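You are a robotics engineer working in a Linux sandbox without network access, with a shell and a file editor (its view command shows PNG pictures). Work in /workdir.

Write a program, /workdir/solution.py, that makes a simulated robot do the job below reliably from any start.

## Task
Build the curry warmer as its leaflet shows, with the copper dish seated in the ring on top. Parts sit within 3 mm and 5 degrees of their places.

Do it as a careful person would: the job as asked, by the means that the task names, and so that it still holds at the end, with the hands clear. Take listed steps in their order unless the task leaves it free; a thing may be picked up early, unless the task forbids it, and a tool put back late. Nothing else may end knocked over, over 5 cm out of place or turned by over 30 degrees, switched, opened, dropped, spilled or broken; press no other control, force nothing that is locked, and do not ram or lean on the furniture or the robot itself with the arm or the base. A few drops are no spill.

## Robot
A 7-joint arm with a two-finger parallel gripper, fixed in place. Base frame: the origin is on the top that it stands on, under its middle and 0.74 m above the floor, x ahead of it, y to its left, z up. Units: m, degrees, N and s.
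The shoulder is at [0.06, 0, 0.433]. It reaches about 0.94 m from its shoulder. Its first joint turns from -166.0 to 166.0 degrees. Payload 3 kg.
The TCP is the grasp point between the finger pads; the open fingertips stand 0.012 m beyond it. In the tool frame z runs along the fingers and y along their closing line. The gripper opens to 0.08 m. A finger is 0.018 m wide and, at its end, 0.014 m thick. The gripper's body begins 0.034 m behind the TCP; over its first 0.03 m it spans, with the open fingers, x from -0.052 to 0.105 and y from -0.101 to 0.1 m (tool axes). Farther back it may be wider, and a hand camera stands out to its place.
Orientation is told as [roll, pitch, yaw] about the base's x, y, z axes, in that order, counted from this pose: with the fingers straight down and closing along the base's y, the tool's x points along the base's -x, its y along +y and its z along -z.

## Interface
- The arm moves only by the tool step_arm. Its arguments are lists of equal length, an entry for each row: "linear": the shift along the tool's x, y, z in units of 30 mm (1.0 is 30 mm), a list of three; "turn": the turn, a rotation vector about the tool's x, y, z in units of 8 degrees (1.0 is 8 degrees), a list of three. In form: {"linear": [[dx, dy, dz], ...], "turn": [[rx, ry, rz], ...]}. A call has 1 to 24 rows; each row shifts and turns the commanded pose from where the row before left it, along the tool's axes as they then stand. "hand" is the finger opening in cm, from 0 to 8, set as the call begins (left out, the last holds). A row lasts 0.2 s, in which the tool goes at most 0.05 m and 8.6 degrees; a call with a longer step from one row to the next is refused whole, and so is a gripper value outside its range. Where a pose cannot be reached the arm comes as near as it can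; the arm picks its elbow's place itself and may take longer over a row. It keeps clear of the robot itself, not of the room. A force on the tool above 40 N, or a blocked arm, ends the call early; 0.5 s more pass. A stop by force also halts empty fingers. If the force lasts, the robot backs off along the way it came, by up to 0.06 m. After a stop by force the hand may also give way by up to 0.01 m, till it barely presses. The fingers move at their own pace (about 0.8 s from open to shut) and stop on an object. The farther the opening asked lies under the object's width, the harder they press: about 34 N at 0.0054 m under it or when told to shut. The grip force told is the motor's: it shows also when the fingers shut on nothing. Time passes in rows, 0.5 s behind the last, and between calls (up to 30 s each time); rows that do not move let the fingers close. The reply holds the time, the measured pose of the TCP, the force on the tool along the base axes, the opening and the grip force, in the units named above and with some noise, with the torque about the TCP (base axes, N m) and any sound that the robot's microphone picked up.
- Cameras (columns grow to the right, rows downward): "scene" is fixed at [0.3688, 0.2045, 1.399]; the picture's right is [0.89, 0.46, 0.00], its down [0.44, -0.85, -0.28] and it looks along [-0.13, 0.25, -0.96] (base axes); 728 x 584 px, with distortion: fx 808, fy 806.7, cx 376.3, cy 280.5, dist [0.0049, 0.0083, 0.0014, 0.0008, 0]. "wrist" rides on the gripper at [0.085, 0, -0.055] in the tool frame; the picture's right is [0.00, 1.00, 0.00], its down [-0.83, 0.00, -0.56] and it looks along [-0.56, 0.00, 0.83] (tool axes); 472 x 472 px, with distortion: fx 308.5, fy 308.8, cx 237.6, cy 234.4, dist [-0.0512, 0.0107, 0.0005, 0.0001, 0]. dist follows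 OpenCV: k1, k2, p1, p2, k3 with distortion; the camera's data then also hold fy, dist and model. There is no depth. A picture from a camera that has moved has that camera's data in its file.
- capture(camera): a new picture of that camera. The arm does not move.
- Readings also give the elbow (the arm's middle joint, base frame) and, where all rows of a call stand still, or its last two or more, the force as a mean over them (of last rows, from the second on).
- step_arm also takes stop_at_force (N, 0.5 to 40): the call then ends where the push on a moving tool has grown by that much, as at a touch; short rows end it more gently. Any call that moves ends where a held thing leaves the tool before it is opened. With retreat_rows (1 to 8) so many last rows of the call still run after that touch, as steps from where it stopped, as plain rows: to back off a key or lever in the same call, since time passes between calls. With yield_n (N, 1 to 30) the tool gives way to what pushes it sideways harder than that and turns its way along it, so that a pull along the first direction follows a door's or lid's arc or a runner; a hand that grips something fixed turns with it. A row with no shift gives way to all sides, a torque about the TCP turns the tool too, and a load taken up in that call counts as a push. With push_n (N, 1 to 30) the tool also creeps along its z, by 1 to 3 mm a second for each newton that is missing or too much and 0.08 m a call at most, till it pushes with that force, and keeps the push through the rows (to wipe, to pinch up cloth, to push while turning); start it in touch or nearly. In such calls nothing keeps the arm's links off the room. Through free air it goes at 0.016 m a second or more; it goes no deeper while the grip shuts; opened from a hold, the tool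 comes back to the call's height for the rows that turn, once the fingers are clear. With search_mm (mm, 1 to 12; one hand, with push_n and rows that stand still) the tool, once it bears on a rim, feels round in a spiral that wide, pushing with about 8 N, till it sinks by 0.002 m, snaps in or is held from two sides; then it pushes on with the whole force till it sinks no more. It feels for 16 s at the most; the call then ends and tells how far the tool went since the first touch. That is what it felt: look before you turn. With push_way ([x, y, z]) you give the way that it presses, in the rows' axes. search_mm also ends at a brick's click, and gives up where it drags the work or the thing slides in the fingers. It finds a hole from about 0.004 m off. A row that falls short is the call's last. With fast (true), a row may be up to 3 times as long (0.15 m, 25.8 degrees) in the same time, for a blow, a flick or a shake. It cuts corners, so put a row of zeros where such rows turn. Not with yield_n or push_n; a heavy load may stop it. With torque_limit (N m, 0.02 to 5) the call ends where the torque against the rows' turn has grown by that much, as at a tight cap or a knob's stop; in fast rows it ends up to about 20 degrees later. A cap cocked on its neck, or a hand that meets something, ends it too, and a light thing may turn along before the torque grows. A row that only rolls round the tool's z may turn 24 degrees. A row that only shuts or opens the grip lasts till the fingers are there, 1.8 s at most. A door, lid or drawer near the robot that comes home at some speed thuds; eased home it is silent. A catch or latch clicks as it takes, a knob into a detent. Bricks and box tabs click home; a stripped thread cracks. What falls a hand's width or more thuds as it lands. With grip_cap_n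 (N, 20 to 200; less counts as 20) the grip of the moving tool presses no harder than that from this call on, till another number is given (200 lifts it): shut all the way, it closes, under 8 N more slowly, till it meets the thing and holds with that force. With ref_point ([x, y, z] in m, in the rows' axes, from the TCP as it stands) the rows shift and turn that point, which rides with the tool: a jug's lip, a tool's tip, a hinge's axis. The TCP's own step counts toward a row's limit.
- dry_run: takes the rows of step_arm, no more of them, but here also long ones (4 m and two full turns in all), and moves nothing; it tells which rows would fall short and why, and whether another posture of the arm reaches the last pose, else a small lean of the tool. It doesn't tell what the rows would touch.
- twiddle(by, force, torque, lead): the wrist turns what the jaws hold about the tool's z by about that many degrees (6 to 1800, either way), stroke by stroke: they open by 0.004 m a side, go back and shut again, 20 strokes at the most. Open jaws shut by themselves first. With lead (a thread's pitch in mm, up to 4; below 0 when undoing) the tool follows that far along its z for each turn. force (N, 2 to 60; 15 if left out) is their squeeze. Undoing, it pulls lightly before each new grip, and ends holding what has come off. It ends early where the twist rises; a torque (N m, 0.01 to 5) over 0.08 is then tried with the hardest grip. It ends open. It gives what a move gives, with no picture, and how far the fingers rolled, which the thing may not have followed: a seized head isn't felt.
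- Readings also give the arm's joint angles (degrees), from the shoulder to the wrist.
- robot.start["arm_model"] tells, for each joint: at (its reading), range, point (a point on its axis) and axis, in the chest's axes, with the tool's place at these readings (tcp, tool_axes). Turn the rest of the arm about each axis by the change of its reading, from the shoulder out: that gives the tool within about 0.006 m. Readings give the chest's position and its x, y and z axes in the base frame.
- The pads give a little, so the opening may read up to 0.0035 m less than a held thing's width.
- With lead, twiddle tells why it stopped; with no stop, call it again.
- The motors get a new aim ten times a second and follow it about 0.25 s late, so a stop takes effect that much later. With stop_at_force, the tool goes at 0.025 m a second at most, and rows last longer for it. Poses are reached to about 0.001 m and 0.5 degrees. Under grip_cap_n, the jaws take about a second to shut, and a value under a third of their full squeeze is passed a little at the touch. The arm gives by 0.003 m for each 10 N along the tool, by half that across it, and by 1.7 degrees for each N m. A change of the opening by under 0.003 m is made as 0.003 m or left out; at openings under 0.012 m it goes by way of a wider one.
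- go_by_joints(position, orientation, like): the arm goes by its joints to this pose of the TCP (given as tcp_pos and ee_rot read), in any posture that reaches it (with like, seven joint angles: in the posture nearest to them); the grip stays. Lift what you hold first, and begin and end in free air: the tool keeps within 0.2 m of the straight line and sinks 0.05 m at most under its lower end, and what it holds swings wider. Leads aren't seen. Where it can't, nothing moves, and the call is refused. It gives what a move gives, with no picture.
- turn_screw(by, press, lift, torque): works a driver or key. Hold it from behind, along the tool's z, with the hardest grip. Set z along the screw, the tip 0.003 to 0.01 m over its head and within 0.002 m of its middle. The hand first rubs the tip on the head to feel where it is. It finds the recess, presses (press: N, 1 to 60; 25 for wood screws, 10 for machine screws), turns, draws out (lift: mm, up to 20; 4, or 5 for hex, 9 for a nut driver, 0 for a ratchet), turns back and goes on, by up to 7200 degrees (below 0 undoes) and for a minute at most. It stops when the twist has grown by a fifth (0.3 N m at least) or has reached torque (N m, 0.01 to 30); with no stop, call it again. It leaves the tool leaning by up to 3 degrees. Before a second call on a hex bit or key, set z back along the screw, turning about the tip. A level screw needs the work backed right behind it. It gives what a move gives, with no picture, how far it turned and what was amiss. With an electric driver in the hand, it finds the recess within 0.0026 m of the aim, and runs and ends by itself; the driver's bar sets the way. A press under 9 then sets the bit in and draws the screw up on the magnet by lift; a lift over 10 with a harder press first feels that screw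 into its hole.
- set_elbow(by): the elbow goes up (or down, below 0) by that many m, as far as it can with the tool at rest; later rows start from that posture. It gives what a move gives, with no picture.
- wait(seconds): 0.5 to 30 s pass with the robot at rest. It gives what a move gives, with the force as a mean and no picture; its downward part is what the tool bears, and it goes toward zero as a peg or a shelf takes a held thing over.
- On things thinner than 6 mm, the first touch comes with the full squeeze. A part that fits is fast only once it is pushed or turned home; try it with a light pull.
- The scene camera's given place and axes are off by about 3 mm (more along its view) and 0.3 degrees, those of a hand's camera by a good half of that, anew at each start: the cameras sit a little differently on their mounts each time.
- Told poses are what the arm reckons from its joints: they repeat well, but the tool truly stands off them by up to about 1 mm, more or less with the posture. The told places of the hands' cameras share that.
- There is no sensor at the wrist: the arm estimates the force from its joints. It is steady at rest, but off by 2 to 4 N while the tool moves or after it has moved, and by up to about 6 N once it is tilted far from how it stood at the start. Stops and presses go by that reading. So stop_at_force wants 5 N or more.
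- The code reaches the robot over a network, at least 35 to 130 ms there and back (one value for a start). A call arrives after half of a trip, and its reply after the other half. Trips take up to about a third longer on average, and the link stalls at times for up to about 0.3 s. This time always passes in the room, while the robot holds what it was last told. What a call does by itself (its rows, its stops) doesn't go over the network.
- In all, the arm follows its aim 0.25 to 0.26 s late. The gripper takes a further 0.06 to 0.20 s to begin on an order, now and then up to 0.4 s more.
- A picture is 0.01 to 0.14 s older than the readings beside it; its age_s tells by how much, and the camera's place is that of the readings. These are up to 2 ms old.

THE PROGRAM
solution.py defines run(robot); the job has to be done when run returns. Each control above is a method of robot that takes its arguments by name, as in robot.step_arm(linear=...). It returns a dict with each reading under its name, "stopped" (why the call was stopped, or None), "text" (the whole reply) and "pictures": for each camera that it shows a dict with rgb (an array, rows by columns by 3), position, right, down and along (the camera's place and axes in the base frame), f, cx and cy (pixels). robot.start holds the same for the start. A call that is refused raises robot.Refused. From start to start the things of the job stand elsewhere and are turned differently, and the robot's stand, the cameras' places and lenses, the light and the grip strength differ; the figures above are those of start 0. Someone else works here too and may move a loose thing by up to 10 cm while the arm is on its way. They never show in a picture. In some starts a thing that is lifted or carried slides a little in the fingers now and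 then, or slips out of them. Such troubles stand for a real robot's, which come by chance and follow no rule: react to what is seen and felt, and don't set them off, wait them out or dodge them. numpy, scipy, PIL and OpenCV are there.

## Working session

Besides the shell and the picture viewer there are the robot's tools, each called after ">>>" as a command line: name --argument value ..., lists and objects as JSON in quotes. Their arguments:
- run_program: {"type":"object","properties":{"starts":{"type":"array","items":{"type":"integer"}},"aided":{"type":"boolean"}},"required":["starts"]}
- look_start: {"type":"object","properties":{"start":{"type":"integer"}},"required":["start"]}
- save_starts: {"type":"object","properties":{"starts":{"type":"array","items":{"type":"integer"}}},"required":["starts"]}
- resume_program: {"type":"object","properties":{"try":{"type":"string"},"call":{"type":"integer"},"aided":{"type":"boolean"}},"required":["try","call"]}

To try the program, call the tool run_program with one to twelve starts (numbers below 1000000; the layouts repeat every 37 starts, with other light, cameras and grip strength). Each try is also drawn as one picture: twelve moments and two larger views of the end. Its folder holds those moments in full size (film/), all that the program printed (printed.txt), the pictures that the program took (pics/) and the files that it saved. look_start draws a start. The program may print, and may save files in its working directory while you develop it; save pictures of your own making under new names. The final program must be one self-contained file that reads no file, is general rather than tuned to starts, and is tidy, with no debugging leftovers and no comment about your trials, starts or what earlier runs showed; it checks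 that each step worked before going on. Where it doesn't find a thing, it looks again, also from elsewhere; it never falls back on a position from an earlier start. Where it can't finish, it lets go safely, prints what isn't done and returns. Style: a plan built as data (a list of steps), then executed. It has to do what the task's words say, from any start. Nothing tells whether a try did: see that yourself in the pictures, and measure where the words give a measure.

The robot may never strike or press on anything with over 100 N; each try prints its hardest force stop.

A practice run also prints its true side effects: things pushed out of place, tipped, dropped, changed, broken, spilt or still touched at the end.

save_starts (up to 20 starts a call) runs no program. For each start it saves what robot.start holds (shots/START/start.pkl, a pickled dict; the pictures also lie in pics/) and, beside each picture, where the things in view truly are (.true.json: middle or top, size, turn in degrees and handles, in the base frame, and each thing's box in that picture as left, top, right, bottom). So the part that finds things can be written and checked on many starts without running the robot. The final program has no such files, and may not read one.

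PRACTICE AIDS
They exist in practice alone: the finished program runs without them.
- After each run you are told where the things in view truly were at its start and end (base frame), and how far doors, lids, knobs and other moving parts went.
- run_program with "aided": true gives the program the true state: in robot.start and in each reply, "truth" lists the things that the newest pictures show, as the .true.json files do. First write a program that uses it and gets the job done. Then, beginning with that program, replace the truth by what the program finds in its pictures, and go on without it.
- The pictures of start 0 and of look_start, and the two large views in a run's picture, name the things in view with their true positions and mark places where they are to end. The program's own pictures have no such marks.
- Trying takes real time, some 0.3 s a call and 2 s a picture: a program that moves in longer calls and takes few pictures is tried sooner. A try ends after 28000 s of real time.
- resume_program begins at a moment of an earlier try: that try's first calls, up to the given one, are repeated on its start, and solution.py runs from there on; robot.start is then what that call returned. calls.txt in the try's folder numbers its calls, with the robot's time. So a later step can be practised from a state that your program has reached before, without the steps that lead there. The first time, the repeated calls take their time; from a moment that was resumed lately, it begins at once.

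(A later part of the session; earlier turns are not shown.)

View /tmp/g.png

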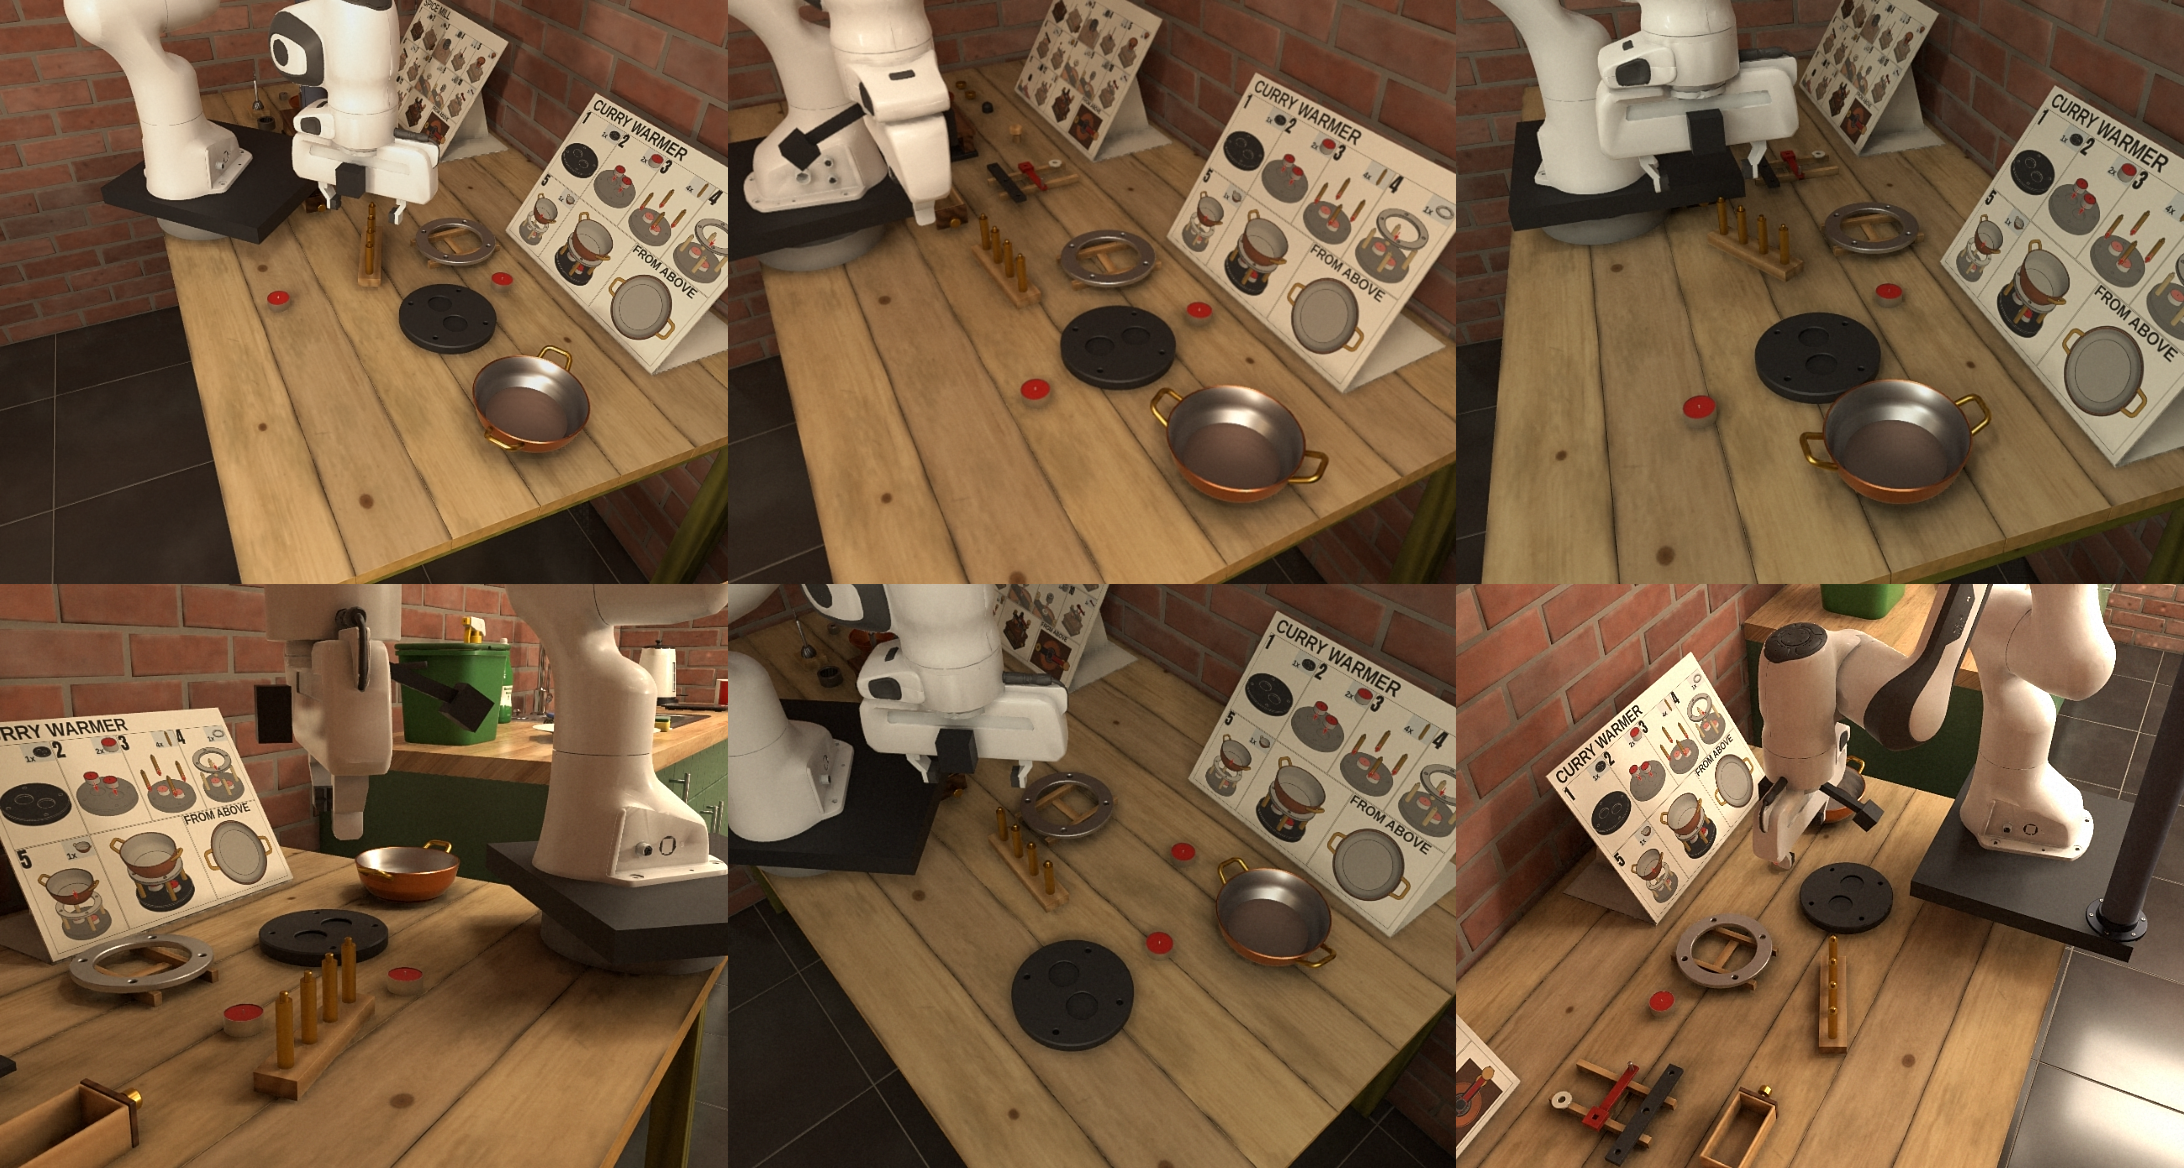

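View /tmp/w.png

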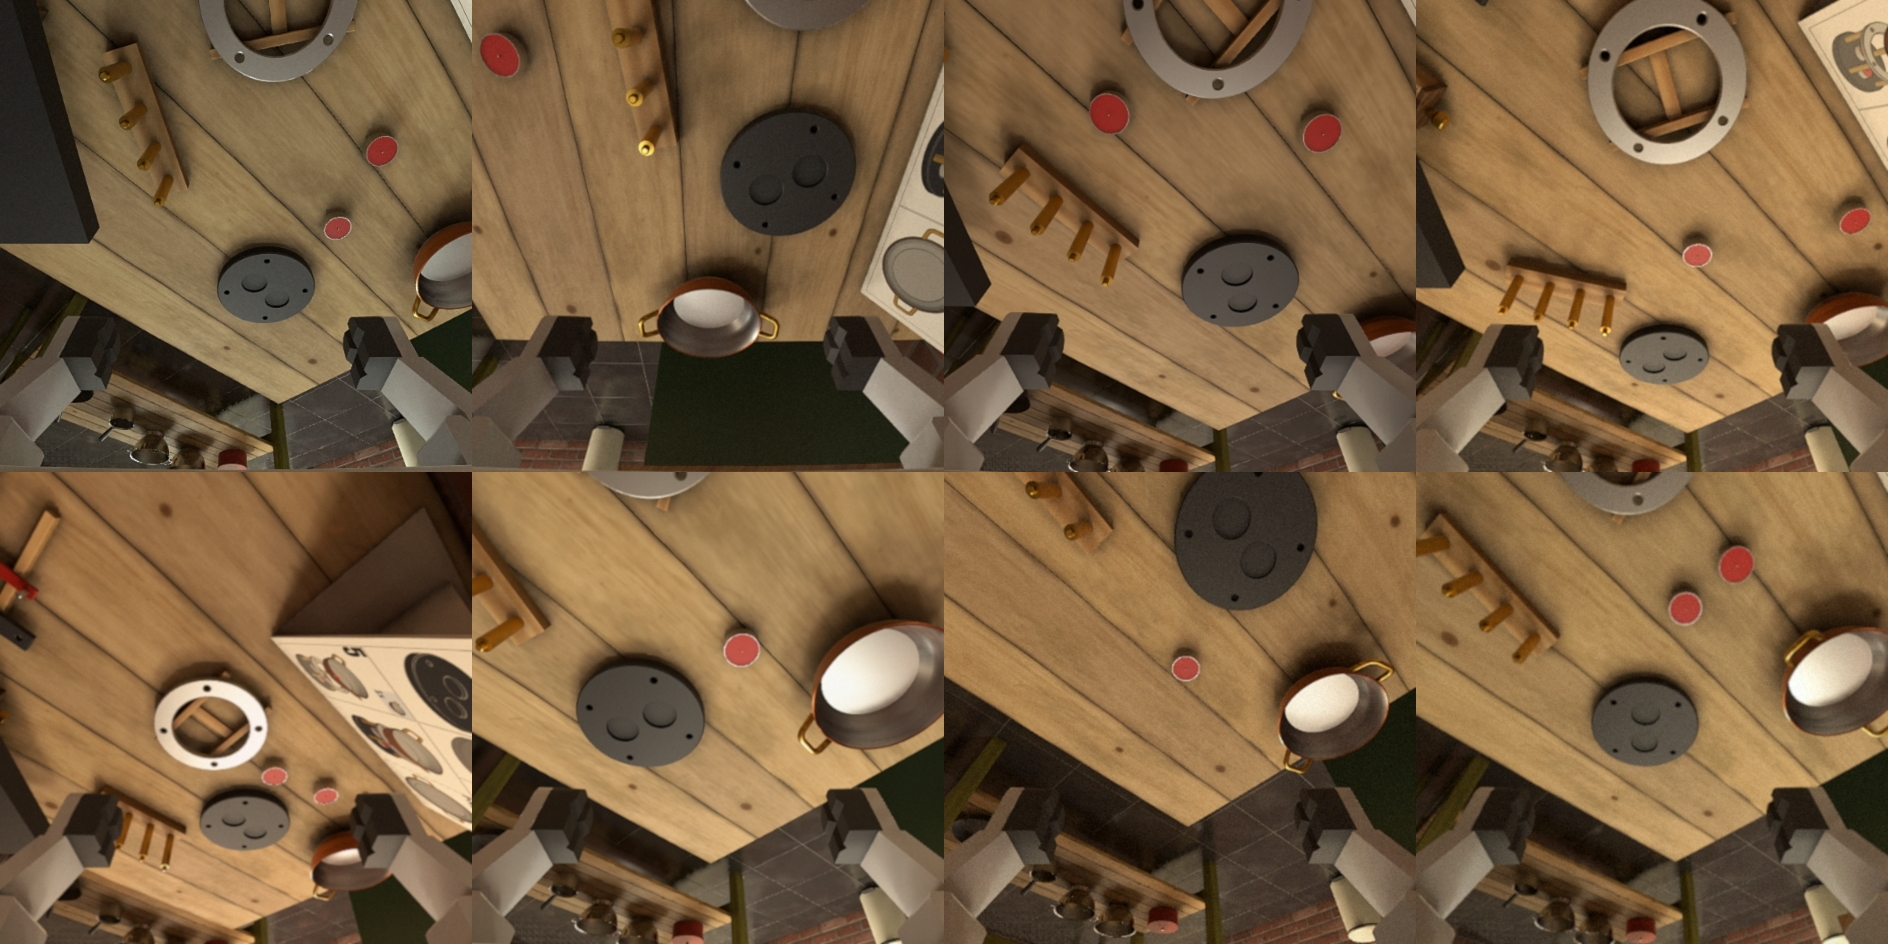

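```bash
cd /workdir; cat > /tmp/m.py <<'E'
import pickle,json,numpy as np
names=set()
for n in range(37):
    t=json.load(open(f'shots/{n}/pics/000_scene.true.json'))['things']
    d={}
    for th in t: 
        names.add((th['name'],tuple(th['size'])))
        d.setdefault(th['name'],[]).append(th)
    def f(k,i=0):
        if k not in d or len(d[k])<=i: return '      ----    '
        th=d[k][i]
        c=np.array(th['centre'][:2])-[.06,0]
        return '%.2f@%4d/%4d'%(np.hypot(*c),np.degrees(np.arctan2(c[1],c[0])),th['yaw'])
    s=pickle.load(open(f'shots/{n}/start.pkl','rb'))
    print('%2d'%n,'B',f('warmer base'),'R',f('top ring'),'D',f('copper curry dish'),'T',f('red tealight')[:9],f('red tealight',1)[:9],'P',f('brass post'),f('brass post',3)[:9],'L',f('curry warmer leaflet'),s['chest position'][2],s['arm_model']['point'][0][:2])
for n in sorted(names):print(n)
E
python3 /tmp/m.py
```

```text
 0 B 0.62@  81/-140 R 0.52@  97/  44 D 0.71@  57/ -46 T 0.32@  84 0.55@  71 P 0.30@  64/  17 0.40@  50 L       ----     0.4329 [0.06, 0.0]
 1 B 0.50@  60/-133 R 0.45@ 108/  11 D 0.74@  76/ 152 T 0.56@  88 0.54@  76 P 0.28@ 107/  13 0.30@  80 L       ----     0.4331 [0.06, 0.0]
 2 B 0.46@ -75/  82 R 0.40@ -41/ -88 D 0.69@ -79/ 158 T 0.21@ -80 0.52@ -61 P 0.21@ -99/ -89 0.34@ -95 L 0.68@ -41/ -91 0.4331 [0.06, 0.0]
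 3 B 0.56@  43/ -64 R 0.42@  64/   4 D 0.69@  25/  89 T 0.29@  84 0.29@  18 P 0.31@  45/   7 0.42@  34 L 0.74@  58/   0 0.433 [0.06, 0.0]
 4 B 0.53@  74/  14 R 0.49@ 110/  49 D 0.80@  70/ -33 T 0.37@ 103 0.58@  96 P 0.27@  95/  42 0.36@  78 L 0.79@ 102/  47 0.4328 [0.06, 0.0]
 5 B 0.57@  52/ 137 R 0.46@ 102/  18 D 0.78@  71/ -43 T 0.69@  85 0.51@  77 P 0.29@  58/  73 0.42@  63 L 0.79@  95/  45 0.433 [0.06, 0.0]
 6 B 0.53@  75/  45 R 0.47@ 100/  47 D 0.75@  72/ 153 T 0.56@  88 0.65@  84 P 0.29@  75/  46 0.41@  66 L 0.76@  99/  43 0.4329 [0.06, 0.0]
 7 B 0.50@  60/ 114 R 0.47@  97/  68 D 0.73@  75/ 131 T 0.33@ 118 0.57@  74 P 0.27@  91/  24 0.34@  70 L 0.78@ 104/  45 0.4332 [0.06, 0.0]
 8 B 0.57@  82/  46 R 0.52@ 104/  47 D 0.76@  72/ 169 T 0.62@  95 0.32@  62 P 0.36@ 106/  22 0.40@  86 L       ----     0.433 [0.06, 0.0]
 9 B 0.58@  84/  39 R       ----     D 0.78@  68/ -23 T 0.66@  94 0.56@  66 P 0.33@ 100/  39 0.41@  83 L       ----     0.4331 [0.06, 0.0]
10 B 0.62@  11/ 132 R 0.52@  55/  -6 D 0.84@  28/  97 T 0.32@  32 0.71@  33 P 0.46@  38/  -3 0.57@  30 L       ----     0.4331 [0.06, 0.0]
11 B 0.55@  82/  52 R 0.49@ 111/  48 D 0.80@  79/  43 T 0.34@ 122 0.47@  64 P 0.25@  75/  69 0.38@  73 L       ----     0.4327 [0.06, 0.0]
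12 B 0.53@  76/  40 R 0.45@ 106/  34 D 0.74@  65/ -41 T 0.40@  81 0.59@  93 P 0.33@  68/  12 0.42@  53 L       ----     0.4331 [0.06, 0.0]
13 B 0.53@  58/  -3 R 0.45@  99/  54 D 0.73@  75/  52 T 0.56@  84 0.52@  78 P 0.25@  84/  35 0.35@  67 L 0.79@  95/  47 0.4331 [0.06, 0.0]
14 B 0.51@ -15/ -51 R 0.35@  16/ -42 D 0.70@ -26/-121 T 0.45@ -37 0.64@  -5 P 0.21@   3/ -66 0.29@ -22 L       ----     0.433 [0.06, 0.0]
15 B 0.49@ -34/  48 R 0.32@   4/ -29 D 0.73@ -29/  11 T 0.50@  -5 0.63@  -8 P 0.25@ -20/ -41 0.38@ -27 L 0.73@   7/ -45 0.4331 [0.06, 0.0]
16 B 0.48@ -82/ -32 R 0.44@ -34/ -90 D 0.68@ -62/ 115 T 0.55@ -42 0.30@ -24 P 0.21@ -40/-112 0.28@ -66 L       ----     0.4331 [0.06, 0.0]
17 B 0.56@ -62/ 175 R 0.46@ -42/ -95 D 0.79@ -69/ -59 T 0.54@ -77 0.63@ -51 P 0.26@ -49/ -86 0.38@ -61 L       ----     0.4331 [0.06, 0.0]
18 B 0.49@ -29/ 133 R 0.46@  10/ -45 D 0.72@ -32/-170 T 0.31@ -33 0.51@  -9 P 0.26@   0/ -14 0.39@  -4 L 0.72@   8/ -45 0.4332 [0.06, 0.0]
19 B 0.48@  28/  -7 R 0.43@  68/  -1 D 0.66@  23/ -91 T 0.48@   8 0.49@  47 P 0.20@  59/  32 0.33@  48 L       ----     0.433 [0.06, 0.0]
20 B 0.63@  81/  34 R 0.51@  98/  45 D 0.82@  66/   6 T 0.45@ 109 0.34@  88 P 0.27@  77/  56 0.40@  70 L       ----     0.4329 [0.06, 0.0]
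21 B 0.32@ -12/-134 R 0.53@   0/-140 D 0.30@ -56/  43 T 0.45@  18 0.27@  18 P 0.47@  32/-123 0.35@  23 L       ----     0.4329 [0.06, 0.0]
22 B 0.58@ -85/ 175 R 0.47@ -51/ -97 D 0.81@ -70/ -79 T 0.60@ -72 0.29@ -83 P 0.28@ -54/ -94 0.39@ -66 L 0.76@ -47/ -91 0.4329 [0.06, 0.0]
23 B 0.38@ -83/-170 R 0.29@ -24/ -89 D 0.62@ -62/ -43 T 0.42@ -45 0.52@ -46 P 0.17@ -43/ -99 0.27@ -67 L       ----     0.4329 [0.06, 0.0]
24 B 0.47@  68/ 126 R 0.45@ 109/  70 D 0.70@  68/ 137 T 0.63@  92 0.57@  96 P 0.30@ 106/  46 0.38@  88 L       ----     0.433 [0.06, 0.0]
25 B 0.50@  63/  32 R 0.42@ 107/  47 D 0.72@  82/-144 T 0.58@  76 0.59@  93 P 0.32@  97/  40 0.40@  81 L       ----     0.433 [0.06, 0.0]
26 B 0.38@  32/  86 R 0.41@  72/  -1 D 0.60@  17/-148 T 0.25@  17       --- P 0.24@  75/   3 0.30@  51 L       ----     0.433 [0.06, 0.0]
27 B 0.51@  40/ -14 R 0.40@  60/  -3 D 0.68@  20/ -74 T 0.36@  32 0.43@  18 P 0.16@  37/  32       --- L       ----     0.433 [0.06, 0.0]
28 B 0.56@  -8/ -44 R 0.46@  11/ -45 D 0.73@ -24/ 170 T 0.30@  -5 0.50@ -30 P 0.27@ -27/ -61 0.39@ -38 L       ----     0.4328 [0.06, 0.0]
29 B 0.46@ -27/ 127 R 0.51@   1/ -57 D 0.74@ -17/ -45 T 0.35@   8 0.29@  24 P 0.22@   1/ -43 0.33@ -14 L       ----     0.433 [0.06, 0.0]
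30 B 0.54@ -13/ -48 R 0.44@  16/ -39 D 0.76@ -21/-148 T 0.42@ -32 0.33@   4 P 0.19@  -8/ -27 0.32@ -16 L 0.79@   3/ -45 0.433 [0.06, 0.0]
31 B 0.63@  77/ -40 R 0.56@  96/  44 D 0.81@  68/ 135 T 0.41@ 104 0.58@  66 P 0.33@  82/  17 0.40@  65 L       ----     0.4331 [0.06, 0.0]
32 B 0.53@ -86/ -96 R 0.37@ -55/ -74 D 0.76@ -78/  -4 T 0.57@ -58 0.67@ -58 P 0.25@ -76/-109 0.37@ -87 L       ----     0.433 [0.06, 0.0]
33 B 0.64@  60/ -72 R 0.54@ 102/  43 D 0.80@  77/ -54 T 0.36@  80 0.47@  68 P 0.42@  97/  41 0.50@  85 L       ----     0.4332 [0.06, 0.0]
34 B 0.55@ -67/  89 R 0.42@ -35/ -71 D 0.75@ -76/ 146 T 0.49@ -81 0.63@ -48 P 0.22@ -77/ -66 0.35@ -73 L 0.73@ -39/ -90 0.433 [0.06, 0.0]
35 B 0.49@  70/ -24 R 0.43@ 102/  41 D 0.77@  69/ 175 T 0.64@  89 0.57@  91 P 0.30@  96/  10 0.33@  72 L       ----     0.433 [0.06, 0.0]
36 B 0.29@  45/ -88 R 0.52@  50/ -90 D 0.34@  -2/  75 T 0.38@  26 0.64@  55 P 0.49@  77/ -66 0.39@  66 L       ----     0.433 [0.06, 0.0]
('brass post', (0.014, 0.014, 0.073))
('bridge bar', (0.152, 0.022, 0.008))
('copper curry dish', (0.211, 0.152, 0.065))
('curry warmer leaflet', (0.42, 0.193, 0.265))
('mill drawer', (0.129, 0.056, 0.036))
('mill parts rest', (0.07, 0.16, 0.014))
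('nylon washer', (0.026, 0.026, 0.004))
('post holder', (0.17, 0.04, 0.018))
('red crank', (0.103, 0.024, 0.022))
('red tealight', (0.038, 0.037, 0.016))
('ring rest', (0.085, 0.15, 0.014))
('spice mill leaflet', (0.42, 0.193, 0.265))
('top ring', (0.152, 0.152, 0.008))
('warmer base', (0.16, 0.16, 0.018))
```

>>> look_start --start 21

```text
time_s: 0.0
tcp_pos: [0.4186, 0.3002, 0.244]
ee_rot: [0.0, 0.0, 0.0]
contact_force: [0.0, 0.0, 0.0]
ft_torque: [0.0, 0.0, 0.0]
opening: 0.0802
grasp_force: 0.1
joint angles: [38.2, 5.6, 1.8, 143.8, -0.3, 30.6, 40.2]
elbow: [0.147, 0.072, 0.7388]
chest position: [0.0, -0.0, 0.4329]
chest axes: [[1.0, 0.0, 0.0], [0.0, 1.0, 0.0], [0.0, 0.0, 1.0]]
pictures: runs/003_start21/pics/000_scene.png, runs/003_start21/pics/000_wrist.png
```

View /workdir/runs/003_start21/pics/000_scene.png

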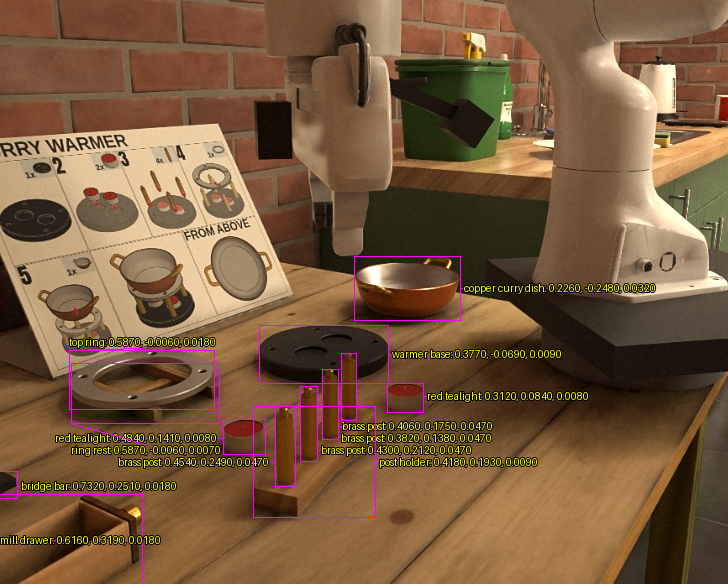

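```bash
cd /workdir; python3 -c "
from PIL import Image
import pickle
s=pickle.load(open('shots/21/start.pkl','rb'))
im=Image.fromarray(s['pictures']['scene']['rgb']).crop((50,230,480,530)).resize((1720,1200),Image.LANCZOS); im.save('/tmp/a.png')"; ls runs runs/*
```

```text
runs:
003_start21

runs/003_start21:
pics
```

View /tmp/a.png

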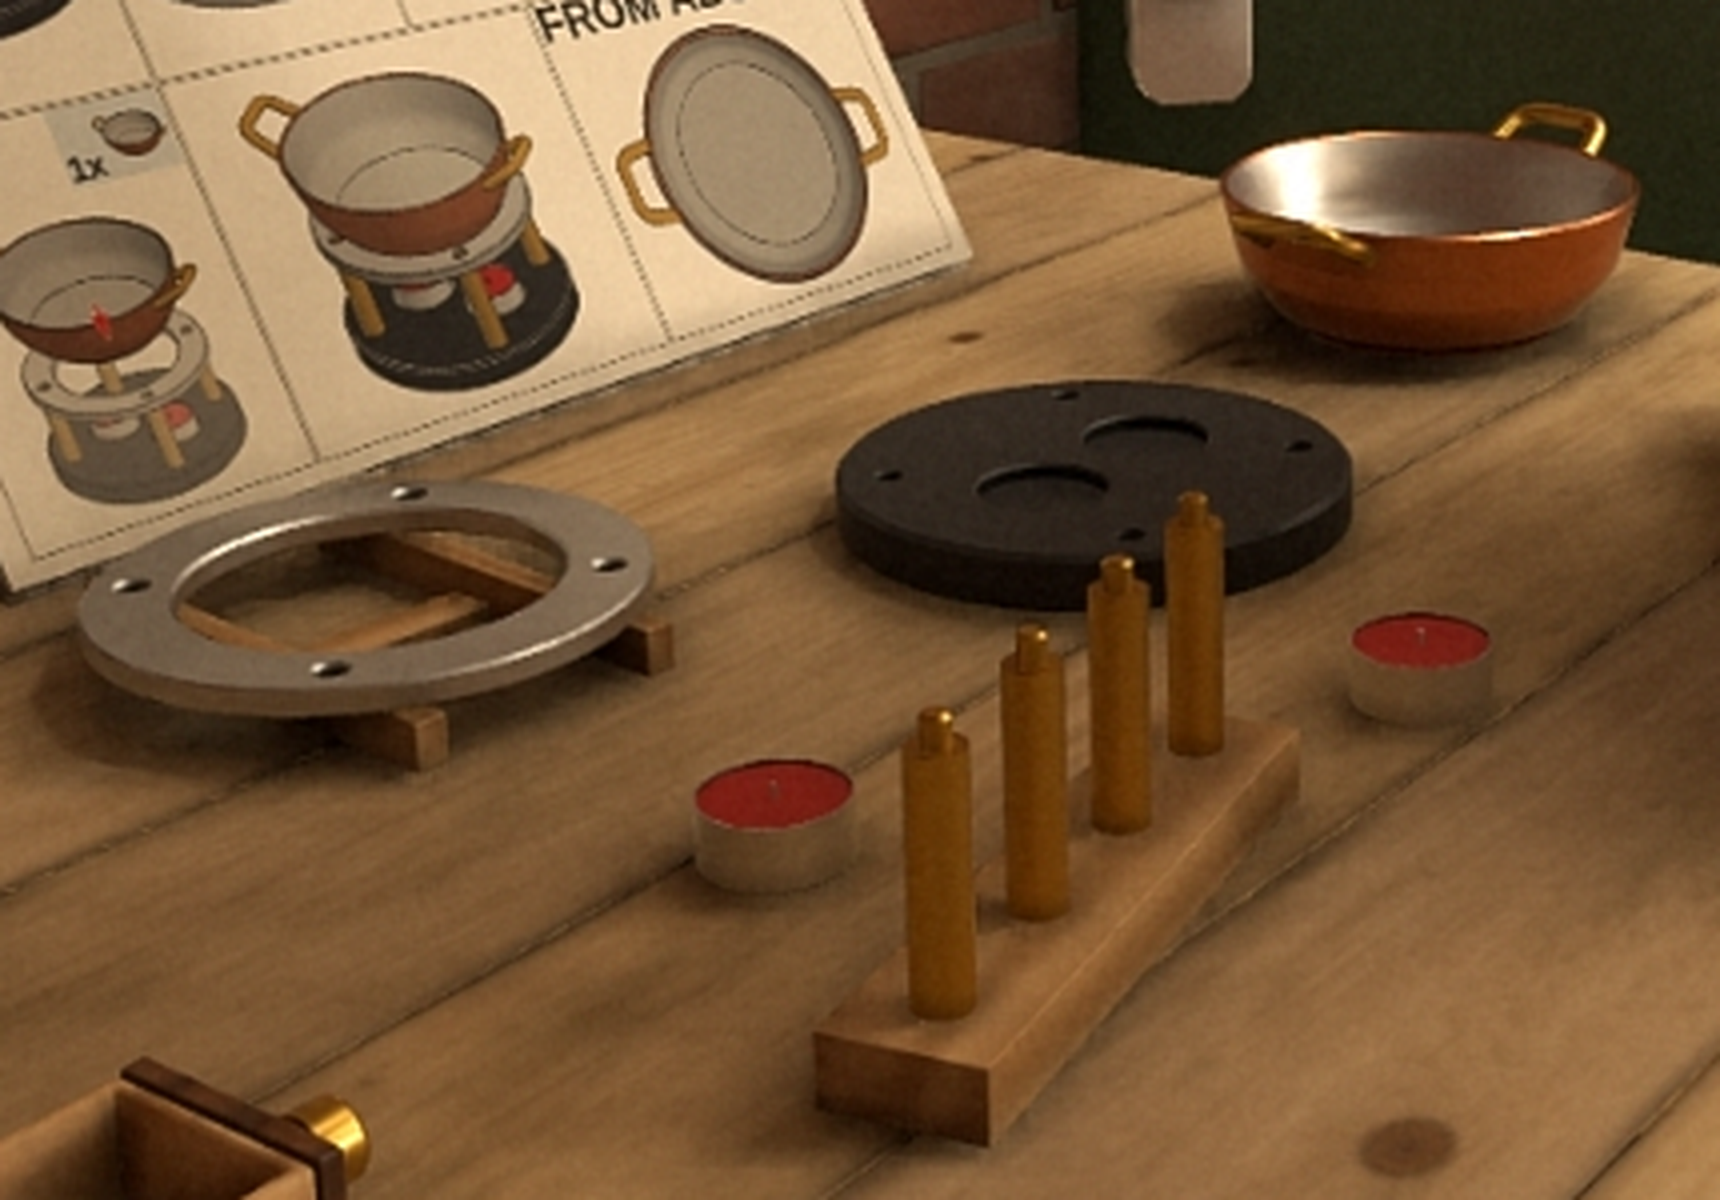

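```bash
mkdir -p /workdir/dev; cd /workdir; cat > /tmp/m.py <<'E'
import pickle,json,numpy as np,cv2
def proj(c,P):
    d=P-c['position']; z=d@c['along']; x=d@c['right']/z; y=d@c['down']/z
    k1,k2,p1,p2,k3=c['dist']; r=x*x+y*y; g=1+k1*r+k2*r*r
    return (c['f']*(x*g+2*p1*x*y+p2*(r+2*x*x))+c['cx']),(c['fy']*(y*g+p1*(r+2*y*y)+2*p2*x*y)+c['cy'])
ims=[]
for n in [1,2,5,8,14,19,23,27,29,36,26,30]:
    c=pickle.load(open(f'shots/{n}/start.pkl','rb'))['pictures']['scene']
    g=np.arange(-200,200)*.002
    X,Y=np.meshgrid(g+.1,-g)
    u,v=proj(c,np.dstack([X,Y,X*0+.1]))
    im=cv2.remap(c['rgb'],u.astype('f4'),v.astype('f4'),1)
    im=(255*(im/255.)**.6).astype('u1')
    for k in range(0,400,50):
        im[k,::4]=(0,255,0); im[::4,k]=(0,255,0)
    cv2.circle(im,(150,200),3,(255,0,0))
    cv2.putText(im,str(n),(5,20),0,.7,(255,255,0),2)
    ims.append(im)
cv2.imwrite('/tmp/a.png',np.vstack([np.hstack(ims[i:i+4]) for i in (0,4,8)])[...,::-1])
E
python3 /tmp/m.py
```

```text
(no output)
```

View /tmp/a.png

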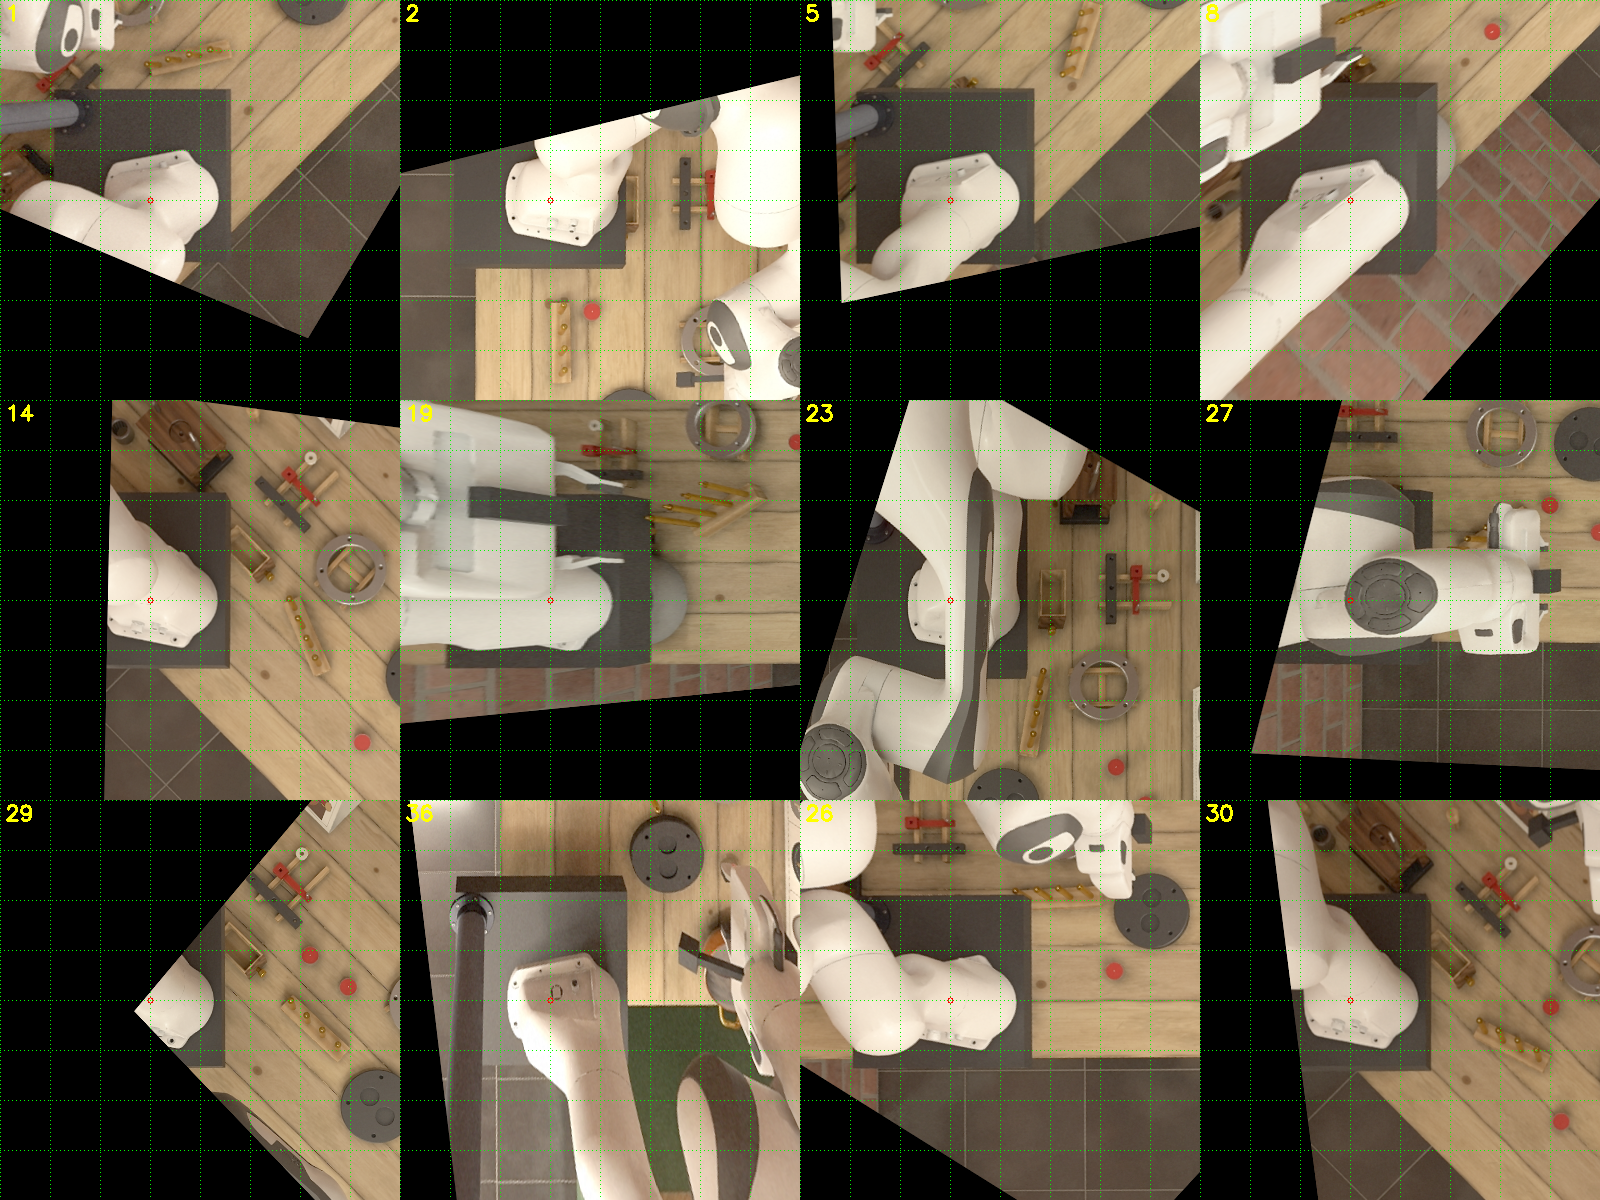

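```bash
cd /workdir; cat > dev/lib0.py <<'E'
import numpy as np, pickle
from scipy.spatial.transform import Rotation as Rot
DOWN=np.diag([-1.,1,-1])
def ori(yaw,pitch=0,roll=0): return Rot.from_euler('xyz',[roll,pitch,yaw],degrees=True).as_matrix()@DOWN
class Arm:
    def __init__(s,robot):
        s.r=robot; s.take(robot.start); s.p,s.R=s.mp,s.mR; s.shots=[]
    def take(s,o):
        s.o=o; s.mp=np.array(o['tcp_pos']); e=o['ee_rot']; s.mR=ori(e[2],e[1],e[0]); return o
    def rows(s,p,R,step=.045,ang=8):
        p=np.array(p,float); rv=Rot.from_matrix(s.R.T@R).as_rotvec()
        n=int(max(1,np.ceil(np.linalg.norm(p-s.p)/step),np.ceil(np.degrees(np.linalg.norm(rv))/ang)))
        L=[];T=[]
        for i in range(n):
            Ri=s.R@Rot.from_rotvec(rv*i/n).as_matrix()
            L.append((Ri.T@(p-s.p)/n/.03).tolist()); T.append((np.degrees(rv)/n/8).tolist())
        return L,T
    def go(s,p,R,step=.045,**k):
        L,T=s.rows(p,R,step)
        for i in range(0,len(L),24):
            s.take(s.r.step_arm(linear=L[i:i+24],turn=T[i:i+24],**k))
        s.p=np.array(p,float); s.R=R
        print('go',np.round(p,4),'err',np.round((s.mp-s.p)*1e3,1),np.round(Rot.from_matrix(s.mR@R.T).as_rotvec(degrees=True),2),s.o['stopped'],s.o['contact_force'],s.o['ft_torque'],s.o['opening'],s.o['grasp_force'],s.o['joint angles'],s.o['time_s'])
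        return s.o
    def shot(s,cam,tag):
        o=s.take(s.r.capture(camera=cam)); o['tag']=tag; s.shots.append(o); return o
    def save(s): pickle.dump(s.shots,open('shots.pkl','wb'))
CAM=np.array([.085,0,-.055]); ALONG=np.array([-.5628,0,.8266])
def view(pt,yaw,d,pitch=0):
    R=ori(yaw,pitch); return np.array(pt)-R@(CAM+ALONG*d),R
def az(p): return np.degrees(np.arctan2(p[1],p[0]-.06))
E
cat dev/lib0.py - > solution.py <<'E'
def run(robot):
    a=Arm(robot); T={}
    tr=robot.start['truth']; print(type(tr), str(tr)[:400])
    for t in (tr['things'] if isinstance(tr,dict) else tr): T.setdefault(t['name'],[]).append(t)
    b=np.array(T['warmer base'][0]['centre']); b[2]=.018
    o=a.go(*view(b,az(b),.25)); print(o['text'], o.keys(), o['pictures'].keys())
    print(a.shot('wrist','base')['text'])
    for dy,d,pi in [(0,.17,0),(-60,.2,0),(-60,.2,25),(0,.2,25),(60,.2,25),(60,.2,0)]:
        a.go(*view(b,az(b)+dy,d,pi)); a.shot('wrist','base')
    a.shot('scene','s')
    p=np.mean([t['centre'] for t in T['brass post'][:4]],0)
    for dy,d,pi in [(97,.2,0),(97,.2,-15),(7,.2,0),(-50,.2,0),(-50,.2,30)]:
        a.go(*view(p,dy,d,pi)); a.shot('wrist','posts')
    p=np.array(T['red tealight'][1]['centre'])
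    for dy,d,pi in [(0,.25,0),(0,.15,0),(0,.28,0)]:
        a.go(*view(p,dy,d,pi)); a.shot('wrist','tea')
    p=np.array(T['top ring'][0]['centre'])
    for dy,d,pi in [(60,.25,0),(60,.2,25),(0,.2,0)]:
        a.go(*view(p,dy,d,pi)); a.shot('wrist','ring')
    p=np.array(T['copper curry dish'][0]['centre'])
    for dy,d,pi in [(20,.28,0),(20,.25,30),(-40,.22,0),(0,.25,-30)]:
        a.go(*view(p,dy,d,pi)); a.shot('wrist','dish')
    a.go(*view([.47,.58,.07],90,.25,-15)); a.shot('wrist','leaf')
    a.go(*view([.47,.62,.15],90,.25,-15)); a.shot('wrist','leaf')
    for p,R in [([.19,.1,.07],ori(37)),([.19,.1,.07],ori(127)),([.19,.1,.07],ori(37,20)),([.122,.232,.07],ori(90)),([.122,.232,.075],ori(90)),([.122,.232,.07],ori(180)),([.85,0,.04],ori(90)),([.88,0,.04],ori(90))]:
        L,Tn=a.rows(p,R,.1,20)
        o=robot.dry_run(linear=L,turn=Tn); print(p,len(L),o)
    a.save()
E
```

```text
(no output)
```

>>> run_program --starts '[3]' --aided true

```text
start 3: the program crashed; ended at 2 s after 2 calls; force stops 0; side effects: none; picture: runs/004_start3/film.png
truly, at the start (base frame, m): warmer base middle [0.466, 0.386, 0.009], turned -64.0 degrees; brass post middle [0.275, 0.219, 0.047], turned 7.0 degrees; brass post middle [0.319, 0.225, 0.047], turned 7.0 degrees; brass post middle [0.363, 0.23, 0.047], turned 7.0 degrees; brass post middle [0.406, 0.235, 0.047], turned 7.0 degrees; red tealight middle [0.087, 0.288, 0.008], turned 174.0 degrees; red tealight middle [0.333, 0.089, 0.008], turned 42.0 degrees; top ring middle [0.238, 0.379, 0.018], turned 4.0 degrees; copper curry dish middle [0.683, 0.292, 0.032], turned 89.0 degrees; post holder middle [0.341, 0.227, 0.009], turned 7.0 degrees; ring rest middle [0.238, 0.379, 0.007], turned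 4.0 degrees; curry warmer leaflet middle [0.45, 0.629, 0.133], turned 0.0 degrees
truly, at the end (base frame, m): warmer base middle [0.466, 0.386, 0.009], turned -64.0 degrees; brass post middle [0.275, 0.219, 0.047], turned 7.0 degrees; brass post middle [0.319, 0.225, 0.047], turned 7.0 degrees; brass post middle [0.363, 0.23, 0.047], turned 7.0 degrees; brass post middle [0.406, 0.235, 0.047], turned 7.0 degrees; red tealight middle [0.087, 0.288, 0.008], turned 174.0 degrees; red tealight middle [0.333, 0.089, 0.008], turned 42.0 degrees; top ring middle [0.238, 0.379, 0.018], turned 4.0 degrees; copper curry dish middle [0.683, 0.292, 0.032], turned 89.0 degrees; post holder middle [0.341, 0.227, 0.009], turned 7.0 degrees; ring rest middle [0.238, 0.379, 0.007], turned 4.0 degrees; curry warmer leaflet middle [0.45, 0.629, 0.133], turned 0.0 degrees
<class 'list'> [{'name': 'warmer base', 'centre': [0.466, 0.386, 0.009], 'size': [0.16, 0.16, 0.018], 'yaw': -64.0, 'tilt': 0, 'foot_top_z': [0.0, 0.018]}, {'name': 'brass post', 'centre': [0.275, 0.219, 0.047], 'size': [0.014, 0.014, 0.073], 'yaw': 7.0, 'tilt': 0, 'foot_top_z': [0.011, 0.084]}, {'name': 'brass post', 'centre': [0.319, 0.225, 0.047], 'size': [0.014, 0.014, 0.073], 'yaw': 7.0, 'tilt': 0, 'foot_to
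go [0.4256 0.3476 0.1696] err [-0.3  0.6 -0.3] [0.07 0.07 0.25] None [2.2, -2.4, -0.1] [0.17, 0.14, -0.14] 0.0801 0.1 [36.2, 21.3, 6.6, 135.9, -5.8, 23.0, 3.9] 1.8
time_s: 1.8
tcp_pos: [0.4253, 0.3482, 0.1694]
ee_rot: [0.1, 0.0, 43.8]
contact_force: [2.2, -2.4, -0.1]
ft_torque: [0.17, 0.14, -0.14]
opening: 0.0801
grasp_force: 0.1
joint angles: [36.2, 21.3, 6.6, 135.9, -5.8, 23.0, 3.9]
elbow: [0.209, 0.1208, 0.698]
joints allow a turn about the tool's z of: [160.0, -250.0]
chest position: [0.0, 0.0002, 0.433]
chest axes: [[1.0, 0.0, 0.0], [0.0, 1.0, 0.0], [0.0, 0.0, 1.0]] dict_keys(['stopped', 'text', 'time_s', 'tcp_pos', 'ee_rot', 'contact_force', 'ft_torque', 'opening', 'grasp_force', 'joint angles', 'elbow', "joints allow a turn about the tool's z of", 'chest position', 'chest axes', 'truth', 'pictures']) dict_keys([])
Traceback (most recent call last):
  File "solution.py", line 38, in run
    print(a.shot('wrist','base')['text'])
          ~~~~~~^^^^^^^^^^^^^^^^
  File "solution.py", line 26, in shot
    o=s.take(s.r.capture(camera=cam)); o['tag']=tag; s.shots.append(o); return o
  File "solution.py", line 9, in take
    s.o=o; s.mp=np.array(o['tcp_pos']); e=o['ee_rot']; s.mR=ori(e[2],e[1],e[0]); return o
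                         ~^^^^^^^^^^^
KeyError: 'tcp_pos'
```

```bash
cd /workdir; sed -i "s/o=s.take(s.r.capture(camera=cam)); o\['tag'\]=tag/o=s.r.capture(camera=cam); o['prev']=s.o; o['cmd']=(s.p,s.R); o['tag']=tag/" dev/lib0.py solution.py
```

```text
(no output)
```

>>> run_program --starts '[3]' --aided true

```text
start 3: the program ran to its end; ended at 52 s after 57 calls; force stops 0; side effects: none; picture: runs/005_start3/film.png
truly, at the start (base frame, m): warmer base middle [0.466, 0.386, 0.009], turned -64.0 degrees; brass post middle [0.275, 0.219, 0.047], turned 7.0 degrees; brass post middle [0.319, 0.225, 0.047], turned 7.0 degrees; brass post middle [0.363, 0.23, 0.047], turned 7.0 degrees; brass post middle [0.406, 0.235, 0.047], turned 7.0 degrees; red tealight middle [0.087, 0.288, 0.008], turned 174.0 degrees; red tealight middle [0.333, 0.089, 0.008], turned 42.0 degrees; top ring middle [0.238, 0.379, 0.018], turned 4.0 degrees; copper curry dish middle [0.683, 0.292, 0.032], turned 89.0 degrees; post holder middle [0.341, 0.227, 0.009], turned 7.0 degrees; ring rest middle [0.238, 0.379, 0.007], turned 4.0 degrees; curry warmer leaflet middle [0.45, 0.629, 0.133], turned 0.0 degrees
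truly, at the end (base frame, m): warmer base middle [0.466, 0.386, 0.009], turned -64.0 degrees; brass post middle [0.275, 0.219, 0.047], turned 7.0 degrees; brass post middle [0.319, 0.225, 0.047], turned 7.0 degrees; brass post middle [0.363, 0.23, 0.047], turned 7.0 degrees; brass post middle [0.406, 0.235, 0.047], turned 7.0 degrees; red tealight middle [0.087, 0.288, 0.008], turned 174.0 degrees; red tealight middle [0.333, 0.089, 0.008], turned 42.0 degrees; top ring middle [0.238, 0.379, 0.018], turned 4.0 degrees; copper curry dish middle [0.683, 0.292, 0.032], turned 89.0 degrees; curry warmer leaflet middle [0.45, 0.629, 0.133], turned 0.0 degrees; ring rest middle [0.238, 0.379, 0.007], turned 4.0 degrees; post holder middle [0.341, 0.227, 0.009], turned 7.0 degrees
089, 0.008], 'size': [0.038, 0.037, 0.016], 'yaw': 42.0, 'tilt': 0, 'foot_top_z': [0.0, 0.017]}, {'name': 'top ring', 'centre': [0.238, 0.379, 0.018], 'size': [0.152, 0.152, 0.008], 'yaw': 4.0, 'tilt': 0, 'foot_top_z': [0.014, 0.022]}, {'name': 'copper curry dish', 'centre': [0.683, 0.292, 0.032], 'size': [0.211, 0.152, 0.065], 'yaw': 89.0, 'tilt': 0, 'foot_top_z': [0.0, 0.065]}, {'name': 'curry warmer leaflet', 'centre': [0.45, 0.629, 0.133], 'size': [0.42, 0.193, 0.265], 'yaw': 0.0, 'tilt': 0, 'foot_top_z': [0.0, 0.265]}, {'name': 'ring rest', 'centre': [0.238, 0.379, 0.007], 'size': [0.085, 0.15, 0.014], 'yaw': 4.0, 'tilt': 0, 'foot_top_z': [0.0, 0.014]}, {'name': 'post holder', 'centre': [0.341, 0.227, 0.009], 'size': [0.17, 0.04, 0.018], 'yaw': 7.0, 'tilt': 0, 'foot_top_z': [0.0, 0.018]}], 'pictures': {}}
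[0.88, 0, 0.04] 8 {'stopped': None, 'text': 'every row is in reach', 'every row is in reach': '', 'truth': [{'name': 'warmer base', 'centre': [0.466, 0.386, 0.009], 'size': [0.16, 0.16, 0.018], 'yaw': -64.0, 'tilt': 0, 'foot_top_z': [0.0, 0.018]}, {'name': 'brass post', 'centre': [0.275, 0.219, 0.047], 'size': [0.014, 0.014, 0.073], 'yaw': 7.0, 'tilt': 0, 'foot_top_z': [0.011, 0.084]}, {'name': 'brass post', 'centre': [0.319, 0.225, 0.047], 'size': [0.014, 0.014, 0.073], 'yaw': 7.0, 'tilt': 0, 'foot_top_z': [0.011, 0.084]}, {'name': 'brass post', 'centre': [0.363, 0.23, 0.047], 'size': [0.014, 0.014, 0.073], 'yaw': 7.0, 'tilt': 0, 'foot_top_z': [0.011, 0.084]}, {'name': 'brass post', 'centre': [0.406, 0.235, 0.047], 'size': [0.014, 0.014, 0.073], 'yaw': 7.0, 'tilt': 0, 'foot_top_z': [0.011, 0.084]}, {'name': 'red tealight', 'centre': [0.333, 0.089, 0.008], 'size': [0.038, 0.037, 0.016], 'yaw': 42.0, 'tilt': 0, 'foot_top_z': [0.0, 0.017]}, {'name': 'top ring', 'centre': [0.238, 0.379, 0.018], 'size': [0.152, 0.152, 0.008], 'yaw': 4.0, 'tilt': 0, 'foot_top_z': [0.014, 0.022]}, {'name': 'copper curry dish', 'centre': [0.683, 0.292, 0.032], 'size': [0.211, 0.152, 0.065], 'yaw': 89.0, 'tilt': 0, 'foot_top_z': [0.0, 0.065]}, {'name': 'curry warmer leaflet', 'centre': [0.45, 0.629, 0.133], 'size': [0.42, 0.193, 0.265], 'yaw': 0.0, 'tilt': 0, 'foot_top_z': [0.0, 0.265]}, {'name': 'ring rest', 'centre': [0.238, 0.379, 0.007], 'size': [0.085, 0.15, 0.014], 'yaw': 4.0, 'tilt': 0, 'foot_top_z': [0.0, 0.014]}, {'name': 'post holder', 'centre': [0.341, 0.227, 0.009], 'size': [0.17, 0.04, 0.018], 'yaw': 7.0, 'tilt': 0, 'foot_top_z': [0.0, 0.018]}], 'pictures': {}}
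```

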